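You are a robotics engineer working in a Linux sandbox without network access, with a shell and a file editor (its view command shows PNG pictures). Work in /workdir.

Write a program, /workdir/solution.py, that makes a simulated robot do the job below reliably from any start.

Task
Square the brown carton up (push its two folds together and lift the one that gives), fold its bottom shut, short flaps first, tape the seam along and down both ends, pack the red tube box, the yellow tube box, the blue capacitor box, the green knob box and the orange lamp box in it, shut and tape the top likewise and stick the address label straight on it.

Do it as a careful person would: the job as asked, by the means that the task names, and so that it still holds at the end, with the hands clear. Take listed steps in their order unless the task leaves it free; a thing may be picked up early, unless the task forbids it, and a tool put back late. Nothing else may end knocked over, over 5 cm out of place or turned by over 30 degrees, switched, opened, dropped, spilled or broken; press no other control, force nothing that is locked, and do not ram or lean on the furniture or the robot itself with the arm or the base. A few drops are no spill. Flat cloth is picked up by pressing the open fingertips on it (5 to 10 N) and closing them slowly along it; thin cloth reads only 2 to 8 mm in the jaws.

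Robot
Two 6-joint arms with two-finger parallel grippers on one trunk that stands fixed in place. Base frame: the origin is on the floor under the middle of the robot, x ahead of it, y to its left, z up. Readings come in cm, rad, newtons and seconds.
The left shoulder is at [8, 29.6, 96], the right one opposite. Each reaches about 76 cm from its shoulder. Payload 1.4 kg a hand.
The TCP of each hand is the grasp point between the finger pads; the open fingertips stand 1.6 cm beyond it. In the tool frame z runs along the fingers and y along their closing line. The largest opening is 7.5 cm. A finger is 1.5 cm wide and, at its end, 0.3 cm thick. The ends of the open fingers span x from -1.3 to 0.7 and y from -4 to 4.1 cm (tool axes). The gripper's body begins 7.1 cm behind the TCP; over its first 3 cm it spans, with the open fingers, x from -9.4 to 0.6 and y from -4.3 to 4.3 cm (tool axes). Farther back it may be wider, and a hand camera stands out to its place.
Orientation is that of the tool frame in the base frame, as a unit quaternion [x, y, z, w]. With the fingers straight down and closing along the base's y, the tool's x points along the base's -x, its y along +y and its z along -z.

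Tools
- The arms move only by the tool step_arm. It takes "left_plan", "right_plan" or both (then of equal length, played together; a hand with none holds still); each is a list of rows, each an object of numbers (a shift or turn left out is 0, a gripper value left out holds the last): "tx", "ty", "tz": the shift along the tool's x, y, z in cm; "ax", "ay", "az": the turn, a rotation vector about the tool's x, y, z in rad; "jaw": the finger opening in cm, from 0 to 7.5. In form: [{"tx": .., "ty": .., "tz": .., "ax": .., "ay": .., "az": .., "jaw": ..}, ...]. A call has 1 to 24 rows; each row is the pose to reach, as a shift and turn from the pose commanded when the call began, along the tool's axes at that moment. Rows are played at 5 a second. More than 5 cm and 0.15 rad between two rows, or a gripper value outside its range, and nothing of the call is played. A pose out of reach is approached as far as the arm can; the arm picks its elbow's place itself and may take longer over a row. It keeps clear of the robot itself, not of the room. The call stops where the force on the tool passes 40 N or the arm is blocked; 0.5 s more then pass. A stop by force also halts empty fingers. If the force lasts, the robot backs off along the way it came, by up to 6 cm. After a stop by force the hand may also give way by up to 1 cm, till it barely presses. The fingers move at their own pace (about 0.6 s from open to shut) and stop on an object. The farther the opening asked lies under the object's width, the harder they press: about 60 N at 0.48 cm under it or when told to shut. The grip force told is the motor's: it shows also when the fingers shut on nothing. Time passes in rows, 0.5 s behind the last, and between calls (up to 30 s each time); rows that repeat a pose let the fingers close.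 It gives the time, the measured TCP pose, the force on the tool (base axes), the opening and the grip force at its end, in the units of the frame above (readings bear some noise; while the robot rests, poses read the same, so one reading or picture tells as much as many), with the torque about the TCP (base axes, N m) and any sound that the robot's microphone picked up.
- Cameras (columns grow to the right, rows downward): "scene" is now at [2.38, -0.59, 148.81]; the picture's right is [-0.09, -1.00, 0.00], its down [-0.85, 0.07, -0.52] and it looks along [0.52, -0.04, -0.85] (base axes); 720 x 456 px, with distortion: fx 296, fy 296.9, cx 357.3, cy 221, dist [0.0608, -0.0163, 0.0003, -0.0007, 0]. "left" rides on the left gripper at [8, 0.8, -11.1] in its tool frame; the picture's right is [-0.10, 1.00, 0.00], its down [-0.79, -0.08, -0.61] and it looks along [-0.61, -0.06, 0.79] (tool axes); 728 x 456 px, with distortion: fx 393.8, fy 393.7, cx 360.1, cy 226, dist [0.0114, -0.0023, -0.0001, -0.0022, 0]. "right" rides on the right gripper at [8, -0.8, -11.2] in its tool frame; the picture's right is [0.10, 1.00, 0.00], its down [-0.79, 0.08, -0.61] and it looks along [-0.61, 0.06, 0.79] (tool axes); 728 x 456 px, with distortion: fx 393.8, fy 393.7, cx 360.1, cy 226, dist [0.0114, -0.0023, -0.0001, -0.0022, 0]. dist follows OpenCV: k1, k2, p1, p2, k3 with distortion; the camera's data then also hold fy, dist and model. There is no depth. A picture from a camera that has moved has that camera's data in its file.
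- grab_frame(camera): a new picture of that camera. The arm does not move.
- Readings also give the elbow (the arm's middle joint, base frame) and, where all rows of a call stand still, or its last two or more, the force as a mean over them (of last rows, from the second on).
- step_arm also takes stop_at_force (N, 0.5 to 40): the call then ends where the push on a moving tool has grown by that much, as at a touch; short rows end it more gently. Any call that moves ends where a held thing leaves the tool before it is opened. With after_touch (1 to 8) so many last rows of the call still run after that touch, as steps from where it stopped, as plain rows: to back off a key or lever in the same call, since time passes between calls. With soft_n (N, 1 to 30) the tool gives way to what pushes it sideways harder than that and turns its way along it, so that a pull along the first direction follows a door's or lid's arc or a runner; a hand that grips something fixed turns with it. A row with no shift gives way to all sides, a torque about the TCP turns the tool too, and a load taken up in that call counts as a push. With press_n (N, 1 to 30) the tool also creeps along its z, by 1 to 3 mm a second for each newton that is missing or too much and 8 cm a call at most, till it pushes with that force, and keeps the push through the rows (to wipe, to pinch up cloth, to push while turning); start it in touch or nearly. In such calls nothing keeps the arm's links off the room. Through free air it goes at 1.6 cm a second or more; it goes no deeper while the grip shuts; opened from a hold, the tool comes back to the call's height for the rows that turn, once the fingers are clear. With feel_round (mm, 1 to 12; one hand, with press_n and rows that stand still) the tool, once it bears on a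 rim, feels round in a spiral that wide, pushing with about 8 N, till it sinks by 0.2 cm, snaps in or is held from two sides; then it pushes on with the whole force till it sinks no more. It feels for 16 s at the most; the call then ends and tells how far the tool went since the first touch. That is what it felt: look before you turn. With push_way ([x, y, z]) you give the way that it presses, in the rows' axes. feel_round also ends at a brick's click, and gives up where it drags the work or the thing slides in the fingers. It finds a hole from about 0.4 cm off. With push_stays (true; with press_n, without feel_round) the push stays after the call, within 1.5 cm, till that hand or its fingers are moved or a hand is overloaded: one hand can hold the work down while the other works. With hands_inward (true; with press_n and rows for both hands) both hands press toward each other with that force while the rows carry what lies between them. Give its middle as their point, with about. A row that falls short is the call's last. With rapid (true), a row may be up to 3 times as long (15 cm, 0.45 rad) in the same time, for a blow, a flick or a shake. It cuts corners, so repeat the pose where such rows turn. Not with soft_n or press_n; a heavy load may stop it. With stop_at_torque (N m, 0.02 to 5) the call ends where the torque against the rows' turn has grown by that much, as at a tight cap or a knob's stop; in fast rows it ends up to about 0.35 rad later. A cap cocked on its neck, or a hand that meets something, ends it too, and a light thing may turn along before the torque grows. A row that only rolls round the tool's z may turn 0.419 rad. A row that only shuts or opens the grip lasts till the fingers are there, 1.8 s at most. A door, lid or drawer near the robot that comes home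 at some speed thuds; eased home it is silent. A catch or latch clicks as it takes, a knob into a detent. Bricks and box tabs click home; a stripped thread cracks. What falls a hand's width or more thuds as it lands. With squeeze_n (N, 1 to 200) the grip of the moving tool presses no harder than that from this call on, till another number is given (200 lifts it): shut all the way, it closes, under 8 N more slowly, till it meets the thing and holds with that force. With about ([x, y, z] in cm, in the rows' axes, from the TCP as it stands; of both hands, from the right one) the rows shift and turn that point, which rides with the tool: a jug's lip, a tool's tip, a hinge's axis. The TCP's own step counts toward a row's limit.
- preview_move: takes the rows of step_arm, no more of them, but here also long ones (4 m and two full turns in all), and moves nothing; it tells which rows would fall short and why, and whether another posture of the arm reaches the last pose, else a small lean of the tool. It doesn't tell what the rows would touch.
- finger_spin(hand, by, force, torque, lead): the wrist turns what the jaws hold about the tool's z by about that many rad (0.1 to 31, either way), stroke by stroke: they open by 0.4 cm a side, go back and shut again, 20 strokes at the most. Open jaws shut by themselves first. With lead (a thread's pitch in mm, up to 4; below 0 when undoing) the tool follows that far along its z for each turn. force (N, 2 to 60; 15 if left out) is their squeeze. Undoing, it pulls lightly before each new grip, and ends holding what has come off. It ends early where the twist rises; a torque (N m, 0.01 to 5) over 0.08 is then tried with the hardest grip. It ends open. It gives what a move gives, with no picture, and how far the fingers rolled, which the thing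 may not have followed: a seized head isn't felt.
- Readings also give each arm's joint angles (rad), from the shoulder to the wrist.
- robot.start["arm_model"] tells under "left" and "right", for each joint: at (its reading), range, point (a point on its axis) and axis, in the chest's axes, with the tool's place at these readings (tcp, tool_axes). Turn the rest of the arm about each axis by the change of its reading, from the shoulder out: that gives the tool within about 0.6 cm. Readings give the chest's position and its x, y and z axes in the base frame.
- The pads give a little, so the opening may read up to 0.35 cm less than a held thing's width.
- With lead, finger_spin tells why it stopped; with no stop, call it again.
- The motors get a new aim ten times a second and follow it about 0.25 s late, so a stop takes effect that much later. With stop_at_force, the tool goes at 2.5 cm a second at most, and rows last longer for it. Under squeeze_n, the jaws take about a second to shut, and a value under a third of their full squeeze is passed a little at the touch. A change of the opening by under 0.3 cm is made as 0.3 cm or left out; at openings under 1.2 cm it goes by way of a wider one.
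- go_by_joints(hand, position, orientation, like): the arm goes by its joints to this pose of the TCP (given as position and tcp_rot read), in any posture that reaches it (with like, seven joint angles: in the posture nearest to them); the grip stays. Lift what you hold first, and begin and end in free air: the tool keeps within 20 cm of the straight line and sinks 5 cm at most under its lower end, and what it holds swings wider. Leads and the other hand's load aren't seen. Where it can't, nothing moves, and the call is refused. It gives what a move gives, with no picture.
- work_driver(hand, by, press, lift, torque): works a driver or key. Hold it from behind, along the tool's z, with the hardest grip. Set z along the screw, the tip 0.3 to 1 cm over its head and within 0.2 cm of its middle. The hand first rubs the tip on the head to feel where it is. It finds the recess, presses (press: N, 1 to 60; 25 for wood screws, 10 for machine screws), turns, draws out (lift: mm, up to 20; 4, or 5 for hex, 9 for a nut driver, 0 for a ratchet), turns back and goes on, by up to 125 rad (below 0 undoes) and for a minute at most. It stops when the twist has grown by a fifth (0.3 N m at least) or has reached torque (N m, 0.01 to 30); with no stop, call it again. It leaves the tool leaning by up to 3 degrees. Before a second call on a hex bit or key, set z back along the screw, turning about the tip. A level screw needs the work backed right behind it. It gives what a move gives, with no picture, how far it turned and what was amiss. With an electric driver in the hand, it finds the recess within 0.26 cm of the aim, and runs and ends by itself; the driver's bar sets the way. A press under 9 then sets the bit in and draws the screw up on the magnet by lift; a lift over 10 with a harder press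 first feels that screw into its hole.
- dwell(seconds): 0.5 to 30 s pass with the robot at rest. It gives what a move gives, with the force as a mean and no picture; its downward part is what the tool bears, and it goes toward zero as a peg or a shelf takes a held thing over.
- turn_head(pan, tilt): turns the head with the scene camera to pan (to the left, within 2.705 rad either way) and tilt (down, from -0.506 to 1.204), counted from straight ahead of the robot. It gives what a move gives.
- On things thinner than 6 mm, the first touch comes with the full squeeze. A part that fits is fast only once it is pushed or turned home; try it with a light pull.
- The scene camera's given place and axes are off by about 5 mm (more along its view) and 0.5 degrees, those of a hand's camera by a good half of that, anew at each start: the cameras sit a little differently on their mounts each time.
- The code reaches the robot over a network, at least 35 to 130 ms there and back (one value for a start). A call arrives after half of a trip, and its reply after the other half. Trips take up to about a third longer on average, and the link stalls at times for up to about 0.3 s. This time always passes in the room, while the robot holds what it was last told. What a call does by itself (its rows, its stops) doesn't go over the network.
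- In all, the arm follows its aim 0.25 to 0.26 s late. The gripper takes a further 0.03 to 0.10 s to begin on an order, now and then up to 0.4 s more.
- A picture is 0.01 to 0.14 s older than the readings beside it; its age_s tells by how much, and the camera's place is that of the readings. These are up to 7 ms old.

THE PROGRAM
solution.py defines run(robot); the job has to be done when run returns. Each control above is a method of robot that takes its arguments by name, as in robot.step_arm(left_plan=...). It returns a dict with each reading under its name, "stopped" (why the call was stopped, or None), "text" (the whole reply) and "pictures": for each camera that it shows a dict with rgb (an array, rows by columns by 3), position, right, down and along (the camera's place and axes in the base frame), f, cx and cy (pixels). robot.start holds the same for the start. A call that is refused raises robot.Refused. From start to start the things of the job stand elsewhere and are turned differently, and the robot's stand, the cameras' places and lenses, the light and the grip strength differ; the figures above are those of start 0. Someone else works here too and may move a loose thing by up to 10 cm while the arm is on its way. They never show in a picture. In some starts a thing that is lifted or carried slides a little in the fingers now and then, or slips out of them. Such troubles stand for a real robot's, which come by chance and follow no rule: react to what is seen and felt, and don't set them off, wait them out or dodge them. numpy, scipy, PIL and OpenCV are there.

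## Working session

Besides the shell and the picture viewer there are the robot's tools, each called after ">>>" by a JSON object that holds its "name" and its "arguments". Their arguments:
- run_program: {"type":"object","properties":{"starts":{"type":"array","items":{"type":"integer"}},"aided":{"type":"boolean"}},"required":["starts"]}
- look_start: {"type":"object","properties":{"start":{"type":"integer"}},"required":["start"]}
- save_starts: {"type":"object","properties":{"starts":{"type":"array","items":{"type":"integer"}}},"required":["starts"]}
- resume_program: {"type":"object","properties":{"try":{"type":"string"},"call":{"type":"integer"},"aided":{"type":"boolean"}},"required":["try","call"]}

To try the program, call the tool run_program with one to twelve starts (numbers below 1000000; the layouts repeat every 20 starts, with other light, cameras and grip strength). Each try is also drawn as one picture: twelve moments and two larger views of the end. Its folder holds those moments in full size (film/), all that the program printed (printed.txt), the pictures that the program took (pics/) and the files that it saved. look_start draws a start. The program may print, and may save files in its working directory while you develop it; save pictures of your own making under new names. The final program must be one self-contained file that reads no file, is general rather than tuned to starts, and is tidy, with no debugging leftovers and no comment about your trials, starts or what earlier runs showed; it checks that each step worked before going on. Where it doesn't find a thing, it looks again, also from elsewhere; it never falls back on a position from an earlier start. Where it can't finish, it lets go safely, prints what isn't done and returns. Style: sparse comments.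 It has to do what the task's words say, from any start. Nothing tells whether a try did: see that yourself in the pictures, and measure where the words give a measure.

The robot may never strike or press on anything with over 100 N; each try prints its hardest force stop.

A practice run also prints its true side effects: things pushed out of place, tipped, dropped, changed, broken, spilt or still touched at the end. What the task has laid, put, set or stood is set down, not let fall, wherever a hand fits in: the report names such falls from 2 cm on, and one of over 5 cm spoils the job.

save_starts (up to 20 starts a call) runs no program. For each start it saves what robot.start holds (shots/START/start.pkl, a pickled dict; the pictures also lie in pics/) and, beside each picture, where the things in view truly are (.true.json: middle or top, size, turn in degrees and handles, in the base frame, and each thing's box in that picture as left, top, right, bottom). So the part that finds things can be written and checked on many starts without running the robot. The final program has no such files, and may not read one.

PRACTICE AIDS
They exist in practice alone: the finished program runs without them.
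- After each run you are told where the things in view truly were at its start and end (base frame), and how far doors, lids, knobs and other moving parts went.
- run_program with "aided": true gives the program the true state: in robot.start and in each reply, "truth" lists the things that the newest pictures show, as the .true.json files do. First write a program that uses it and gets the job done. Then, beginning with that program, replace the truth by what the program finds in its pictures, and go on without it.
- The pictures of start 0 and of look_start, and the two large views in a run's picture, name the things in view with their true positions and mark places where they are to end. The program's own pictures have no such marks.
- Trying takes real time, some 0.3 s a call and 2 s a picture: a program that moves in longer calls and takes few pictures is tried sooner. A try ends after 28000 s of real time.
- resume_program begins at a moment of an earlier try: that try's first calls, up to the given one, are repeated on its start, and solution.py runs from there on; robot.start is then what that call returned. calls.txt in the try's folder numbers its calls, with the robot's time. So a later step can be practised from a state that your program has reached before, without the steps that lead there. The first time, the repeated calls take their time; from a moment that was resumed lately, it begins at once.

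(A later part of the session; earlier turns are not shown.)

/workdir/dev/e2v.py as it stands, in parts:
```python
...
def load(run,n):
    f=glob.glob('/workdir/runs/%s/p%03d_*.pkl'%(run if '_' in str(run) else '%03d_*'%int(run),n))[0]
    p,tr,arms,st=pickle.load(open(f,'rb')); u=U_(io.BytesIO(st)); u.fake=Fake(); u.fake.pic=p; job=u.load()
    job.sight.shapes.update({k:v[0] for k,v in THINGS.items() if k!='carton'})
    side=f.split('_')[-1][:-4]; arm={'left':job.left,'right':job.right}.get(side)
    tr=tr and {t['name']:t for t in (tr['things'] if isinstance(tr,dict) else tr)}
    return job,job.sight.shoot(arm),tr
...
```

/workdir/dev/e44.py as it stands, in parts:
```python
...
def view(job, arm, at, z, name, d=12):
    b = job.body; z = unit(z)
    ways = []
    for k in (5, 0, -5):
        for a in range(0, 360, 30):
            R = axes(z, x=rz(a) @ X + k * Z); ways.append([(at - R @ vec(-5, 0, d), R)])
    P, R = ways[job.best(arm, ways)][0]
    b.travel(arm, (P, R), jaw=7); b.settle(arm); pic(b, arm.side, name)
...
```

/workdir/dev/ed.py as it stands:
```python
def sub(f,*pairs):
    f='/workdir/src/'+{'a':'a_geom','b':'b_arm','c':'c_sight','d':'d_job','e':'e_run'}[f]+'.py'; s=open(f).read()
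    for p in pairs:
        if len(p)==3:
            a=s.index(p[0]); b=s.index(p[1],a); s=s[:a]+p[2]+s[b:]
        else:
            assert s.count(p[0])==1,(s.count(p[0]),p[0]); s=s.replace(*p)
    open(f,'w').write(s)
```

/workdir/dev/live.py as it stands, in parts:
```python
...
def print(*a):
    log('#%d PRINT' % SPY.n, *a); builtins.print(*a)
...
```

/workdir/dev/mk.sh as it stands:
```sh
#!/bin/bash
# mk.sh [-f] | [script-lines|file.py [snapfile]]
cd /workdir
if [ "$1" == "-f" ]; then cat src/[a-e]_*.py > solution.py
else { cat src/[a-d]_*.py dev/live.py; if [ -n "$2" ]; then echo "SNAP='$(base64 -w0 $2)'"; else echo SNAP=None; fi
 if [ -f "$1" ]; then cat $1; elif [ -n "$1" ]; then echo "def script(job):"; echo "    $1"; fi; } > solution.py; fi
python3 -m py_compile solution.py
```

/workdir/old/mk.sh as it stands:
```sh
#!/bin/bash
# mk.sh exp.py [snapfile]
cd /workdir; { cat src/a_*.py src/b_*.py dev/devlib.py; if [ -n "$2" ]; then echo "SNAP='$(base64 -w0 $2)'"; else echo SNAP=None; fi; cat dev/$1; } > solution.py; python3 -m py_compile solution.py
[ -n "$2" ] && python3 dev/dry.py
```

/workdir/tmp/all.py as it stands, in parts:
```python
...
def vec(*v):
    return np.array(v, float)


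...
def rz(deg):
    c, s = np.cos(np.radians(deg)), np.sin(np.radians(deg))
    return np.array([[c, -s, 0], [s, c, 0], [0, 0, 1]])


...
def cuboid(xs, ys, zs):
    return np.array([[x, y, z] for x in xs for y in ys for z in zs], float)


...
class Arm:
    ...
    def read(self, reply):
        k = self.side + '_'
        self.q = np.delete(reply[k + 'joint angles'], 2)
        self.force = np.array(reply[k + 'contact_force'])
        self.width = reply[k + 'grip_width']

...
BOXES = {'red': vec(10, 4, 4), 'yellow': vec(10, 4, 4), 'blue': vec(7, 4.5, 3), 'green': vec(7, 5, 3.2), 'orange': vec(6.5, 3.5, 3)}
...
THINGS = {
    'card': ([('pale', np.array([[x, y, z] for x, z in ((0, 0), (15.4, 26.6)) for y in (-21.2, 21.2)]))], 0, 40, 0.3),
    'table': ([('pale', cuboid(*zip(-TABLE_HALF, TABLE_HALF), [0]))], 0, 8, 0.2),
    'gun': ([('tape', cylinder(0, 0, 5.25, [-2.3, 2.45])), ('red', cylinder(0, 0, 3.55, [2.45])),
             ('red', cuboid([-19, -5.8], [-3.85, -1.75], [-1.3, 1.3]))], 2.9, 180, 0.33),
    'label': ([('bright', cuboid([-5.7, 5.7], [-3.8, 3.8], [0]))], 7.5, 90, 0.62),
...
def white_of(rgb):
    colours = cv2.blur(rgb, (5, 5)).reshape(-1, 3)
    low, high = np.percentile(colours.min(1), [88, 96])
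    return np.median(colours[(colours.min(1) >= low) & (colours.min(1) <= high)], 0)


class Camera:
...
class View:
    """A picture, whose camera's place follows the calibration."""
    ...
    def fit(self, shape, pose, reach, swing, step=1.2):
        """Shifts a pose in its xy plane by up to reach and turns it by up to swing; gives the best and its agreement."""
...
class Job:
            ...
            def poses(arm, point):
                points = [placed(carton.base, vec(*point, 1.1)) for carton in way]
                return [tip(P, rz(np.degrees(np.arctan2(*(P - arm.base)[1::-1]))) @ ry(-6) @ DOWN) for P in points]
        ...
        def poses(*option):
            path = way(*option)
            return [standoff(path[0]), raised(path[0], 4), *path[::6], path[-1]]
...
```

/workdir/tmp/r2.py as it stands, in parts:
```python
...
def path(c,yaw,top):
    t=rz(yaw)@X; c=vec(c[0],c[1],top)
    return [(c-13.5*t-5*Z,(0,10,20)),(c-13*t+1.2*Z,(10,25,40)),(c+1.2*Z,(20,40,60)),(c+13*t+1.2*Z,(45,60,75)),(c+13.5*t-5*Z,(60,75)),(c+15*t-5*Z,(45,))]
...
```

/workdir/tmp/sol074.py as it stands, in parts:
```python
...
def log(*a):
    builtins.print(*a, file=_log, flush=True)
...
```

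View /workdir/tmp/o.png

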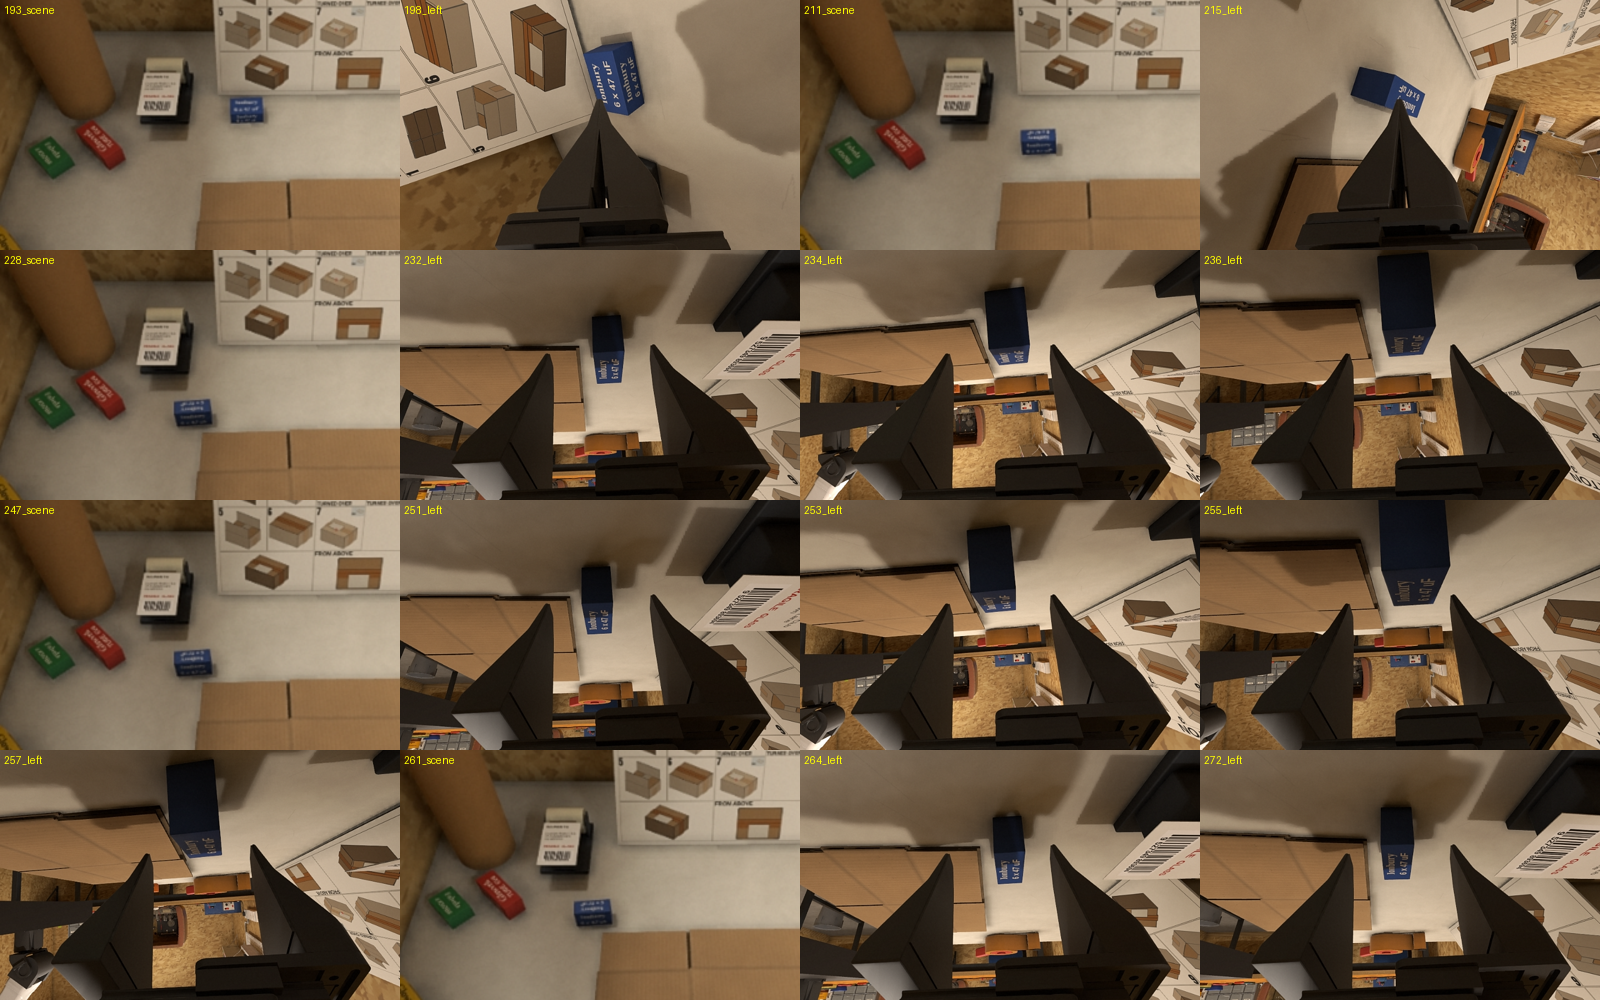

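```bash
cd /workdir && python3 - <<'EOF'
import sys; sys.path.insert(0,'dev')
from ed import sub
sub('c',("""size[2] / 2, 90, 0.35) for name, size in BOXES.items()}}
""","""size[2] / 2, 90, 0.35) for name, size in BOXES.items()}}
ON_EDGE = {name: [(name, cuboid([-a, a], [-c, c], [-c, 2 * b - c]))]
           for name, (a, b, c) in ((name, size / 2) for name, size in BOXES.items()) if b > c + 0.5}
"""),
("""        pose, score = view.fit(shape, pose, reach, swing, step)
        return view.fit(shape, pose, 9, 12, 0.5) if name == 'label' else (pose, score)
""","""        pose, score = view.fit(shape, pose, reach, swing, step)
        if name in ON_EDGE and (rolled := view.fit(ON_EDGE[name], pose, 6, 30))[1] > score + 0.05:
            return rolled
        return view.fit(shape, pose, 9, 12, 0.5) if name == 'label' else (pose, score)
"""))
EOF
cat > tmp/q18.py <<'EOF'
exec(open('/workdir/dev/e2v.py').read())
import json,re
from PIL import Image
job,v,tr=load('079_start13',769)
for n in ('193_scene','211_scene','228_scene','198_left','232_left','234_left','236_left','251_left','255_left','257_left'):
    p=json.load(open(f'/workdir/runs/081_start118/pics/{n}.json')); p['rgb']=np.array(Image.open(f'/workdir/runs/081_start118/pics/{n}.png').convert('RGB'))
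    cam=Camera('x'); cam.white=white_of(p['rgb']); w=View(p,cam)
    a=w.fit(THINGS['blue'][0],(vec(60,14,75.5),rz(0)),18,90); b=w.fit(ON_EDGE['blue'],a[0],6,30)
    print(n,a[0][0],'%.2f'%a[1],b[0][0],'%.2f'%b[1])
NM={'blue':'blue capacitor box','green':'green knob box'}
for d in sorted(glob.glob('/workdir/runs/079_start*'))+sorted(glob.glob('/workdir/runs/080_start*'))[:6]:
    o=''
    for n,name in re.findall(r'#(\d+)   (blue|green) (?:left|right)',open(d+'/log.txt').read()):
        job,w,tr=load(os.path.basename(d),int(n)); t=tr.get(NM[name])
        if not t: continue
        a=w.fit(THINGS[name][0],job.poses[name],12,90); b=w.fit(ON_EDGE[name],a[0],6,30)
        o+=' %s t%s %.2f/%.2f e%.1f/%.1f;'%(name[0],t['tilt'],a[1],b[1],*[np.linalg.norm((x[0][0]-t['centre'])[:2]) for x in (a,b)])
    print(d[-8:],o,flush=True)
EOF
python3 tmp/q18.py; cut -c1-330 tmp/dry.txt
```

```text
193_scene [69.52  2.91 75.5 ] 0.94 [68.85  2.88 75.5 ] 0.94
211_scene [61.18  4.45 75.5 ] 0.69 [60.17  4.4  75.5 ] 0.86
228_scene [56.3  13.38 75.5 ] 0.61 [55.25 13.11 75.5 ] 0.71
198_left [68.27  3.1  75.5 ] 0.80 [67.58  2.83 75.5 ] 0.51
232_left [55.77  8.96 75.5 ] 0.46 [54.89 12.33 75.5 ] 0.84
234_left [55.49  5.78 75.5 ] 0.68 [55.45 10.8  75.5 ] 0.71
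236_left [55.42  8.17 75.5 ] 0.52 [55.08 11.83 75.5 ] 0.56
251_left [54.69  8.47 75.5 ] 0.47 [54.95 11.94 75.5 ] 0.90
255_left [55.27  8.87 75.5 ] 0.55 [54.88 13.11 75.5 ] 0.49
257_left [54.28 10.48 75.5 ] 0.52 [54.84 12.33 75.5 ] 0.64
9_start1  g t0 0.98/0.52 e0.4/0.2; b t0 0.96/0.55 e0.5/0.2; b t0 0.94/0.54 e0.4/0.4; g t0 0.97/0.44 e0.3/1.4;
_start13  g t0 1.00/0.34 e0.4/0.7; b t0 0.95/0.48 e0.7/0.4; g t0 1.00/0.44 e0.4/1.3;
_start14  g t0 0.95/0.44 e0.1/0.8; b t0 0.73/0.37 e0.3/0.4; b t0 0.93/0.47 e0.7/0.5; b t0 0.94/0.54 e0.7/0.6; g t0 0.94/0.45 e0.5/1.1;
_start15  g t0 0.95/0.47 e0.1/0.5; b t0 0.94/0.40 e0.7/0.5; b t0 0.94/0.48 e0.8/1.0; g t0 0.94/0.45 e0.5/1.1;
_start16  b t0 0.98/0.55 e0.4/0.7; g t0 1.00/0.48 e0.3/0.8; b t0 0.95/0.36 e0.7/1.1; g t0 1.00/0.48 e0.2/0.2;
9_start2  g t0 0.96/0.53 e0.1/0.3;
9_start4  g t0 0.98/0.46 e0.3/0.2; b t0 0.97/0.37 e0.3/0.3; b t0 0.97/0.51 e0.4/0.4; g t0 1.00/0.45 e0.4/0.3;
9_start5  g t0 1.00/0.59 e0.1/1.0; b t0 0.85/0.49 e1.1/1.2;
9_start6  b t0 0.98/0.36 e0.6/1.0; b t0 0.96/0.54 e0.7/0.5; g t0 0.96/0.42 e0.6/0.4;
9_start7  g t0 1.00/0.44 e0.3/0.9; b t0 0.98/0.54 e0.1/0.2; b t0 0.97/0.46 e0.6/0.6; g t0 0.98/0.49 e0.5/0.6;
9_start8  g t0 0.95/0.44 e0.2/0.6; b t0 0.92/0.54 e1.4/1.2; b t0 0.93/0.51 e0.4/1.0; g t0 0.94/0.52 e1.0/0.7;
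9_start9  g t0 0.98/0.49 e0.1/0.6; b t0 0.95/0.45 e0.3/1.2; b t0 0.96/0.57 e0.7/0.7; g t0 0.98/0.42 e0.8/1.4;
0_start0  g t0 1.00/0.49 e0.5/0.4; b t0 0.61/0.65 e1.2/0.5; b t0 0.96/0.54 e1.2/1.0;
_start10 
_start11  b t0 0.97/0.53 e0.8/0.7; b t0 0.94/0.55 e1.0/0.8;
_start12  g t0 0.98/0.48 e0.2/0.9; g t0 0.98/0.47 e0.3/0.9; g t0 0.90/0.56 e0.2/0.4;
_start13  g t0 1.00/0.58 e0.4/1.2; g t0 0.98/0.54 e0.2/0.4;
_start17  b t0 0.62/0.61 e1.0/0.2; b t0 0.94/0.47 e1.3/2.1; g t0 1.00/0.47 e0.0/0.4; g t0 0.95/0.50 e0.2/0.2; g t0 0.94/0.46 e0.4/0.3;
```

```bash
cd /workdir; cut -c1-420 tmp/dry.txt; pgrep -fa dry2; sed -n 70,120p dev/dry2.py
```

```text
        Job.stroke(job,ways,force)
        if len(ways)==1:
            way=list(ways.values())[0]; n=min(job.unpacked,key=lambda n:np.linalg.norm((job.poses[n][0]-way[0][0])[:2])); job.poses[n]=(job.poses[n][0]+way[-1][0]-way[0][0],job.poses[n][1]); last[0]=n
    job.stroke=stroke
    def look():
        if job.carton.stance=='flat' and job.carton.angle>60 and not moved: moved.append(1); job.place(replace(job.carton,y=job.carton.y-3.5,x=job.carton.x+1,angle=80))
        job.rest(); return V()
    job.look=look; job.shows=lambda *a:False; moved=[]
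    for n in ('put_aside','draw_out','lay_gun'):
        def w(*a,n=n):
            r=getattr(Job,n)(job,*a); k='gun' if n=='lay_gun' else a[0]; e='%s%s(%.0f,%.0f,%.0f)'%('DRAW ' if n=='draw_out' else '',k[:3],*job.poses[k][0][:2],heading(job.poses[k][1]))
            if e not in ev: ev.append(e)
        setattr(job,n,w)
    job.attempt=job.tried=lambda f,*a,**k:(f(*a),True)[1]; err=''
    try:
        for what,step in job.steps():
            step()
            if what.startswith('lay the'): ev.append('EDGE %.1f'%(job.gun_spot[0][1]-job.edges[2]))
            if what.startswith('square'): ev.append('sq %.1f'%job.carton.x)
            if what.startswith('pack'): ev.append(' '.join('%s[%.0f %.1f %.1f]'%(n[0],b[0],b[1],b[3]) for n,b in job.berths.items()))
            if what.startswith('stick'): ev.append('lab y %.1f'%job.carton.y)
    except Exception as e: err=' | '.join('%s:%d'%(x.name,x.lineno) for x in traceback.extract_tb(e.__traceback__)[1:])+' '+repr(e)
    print('==',s,'bench',np.array(job.bench),' '.join(ev),'rows',rows[0],'%.0fs'%(time.time()-t0),err and 'ERR '+err)
    lim=0.5 if verbose else 0
    o=['IK %s %s %.0f q%d'%(*k,np.degrees(v[0]),v[1]) for k,v in worst.items() if verbose or v[0]<-0.03]+['%s %s %s %.1f'%(k[0],k[1],k[2],v) for k,v in near.items() if v<lim]
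    o=[x for x in o if x not in SEEN]; SEEN.update(o)
    if o: print('    '+'; '.join(o))
    return job
if __name__=='__main__':
    for s in sys.argv[1:]:
        if s!='-v': one(int(s),'-v' in sys.argv)
```

```bash
cd /workdir && ps -o etime,time,cmd -p 20609; sleep 20; cut -c1-500 tmp/dry.txt; pgrep -fa dry2
```

```text
    ELAPSED     TIME CMD
== 0 bench [41.  0.] gun(56,-42,55) EDGE 12.5 yel(49,44,0) ora(36,-51,0) gre(34,44,90) red(60,39,45) DRAW blu(62,11,17) blu(56,27,0) sq 39.0 r[-3 -5.1 4.0] y[3 -3.1 4.0] b[-3 -6.5 7.0] g[3 -6.5 7.2] o[-3 5.1 3.0] gun(57,-42,10) lab y -3.0 rows 7382 17s 
== 8 bench [34.  0.] gun(46,-52,55) EDGE 7.5 gre(25,39,90) DRAW red(27,22,-74) red(24,24,-90) yel(38,39,45) blu(31,22,-90) ora(22,-56,0) sq 33.5 r[-3 -3.5 4.0] y[3 -6.1 4.0] b[-3 -3.7 7.0] g[3 -6.5 7.2] o[-3 5.9 3.0] gun(37,-47,10) lab y -6.8 rows 7488 22s 
    park_gu/lay_gun:1661 r card -0.4; park_gu/lay_gun:1663 r card -0.5; put_asi/set_down:1430 l wall -0.2; set_dow/release:1394 l wall -0.0; set_dow/release:1394 l red -0.2; square_/push_folds:1176 l blue -0.8; square_/push_folds:1177 l blue -1.6; square_/push_folds:1181 l blue -1.6; square_/push_folds:1182 l blue -1.6; seal/shut:1582 l paper 0 -0.3; take_gu/lift_gun:1640 r card -0.4; strip/lay_gun:1661 r card -0.4; strip/lay_gun:1663 r card -0.5; stand_u/tumble:1292 l blue -1.1; stand_u/tumble:
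== 15 bench [37. -5.] gun(46,-51,55) EDGE 8.5 ora(22,-56,0) gre(25,38,90) red(37,38,0) blu(31,-52,-90) yel(25,26,90) sq 33.5 r[-3 -5.1 4.0] y[3 -1.5 4.0] b[-3 6.5 3.0] g[-3 -5.1 7.2] o[-3 5.1 6.0] gun(42,-47,10) lab y -16.5 rows 7075 16s 
    IK l turn_bo/tumble:1290 -9 q4; IK l turn_bo/tumble:1292 -8 q6; IK l turn_bo/tumble:1293 -8 q6; IK r turn_bo/tumble:1293 -3 q4; IK r stand_u/tumble:1289 -2 q4; IK l stand_u/tumble:1290 -8 q6; IK l stand_u/tumble:1292 -8 q6; IK l stand_u/tumble:1293 -3 q4
```

```bash
cd /workdir && dev/mk.sh -f && cp solution.py old/final_083.py && awk 'length>135{print FILENAME": "FNR": "length}' src/*.py
```

```text
src/b_arm.py: 87: 138
src/c_sight.py: 323: 136
src/d_job.py: 308: 141
src/d_job.py: 331: 152
src/d_job.py: 346: 139
src/d_job.py: 349: 140
```

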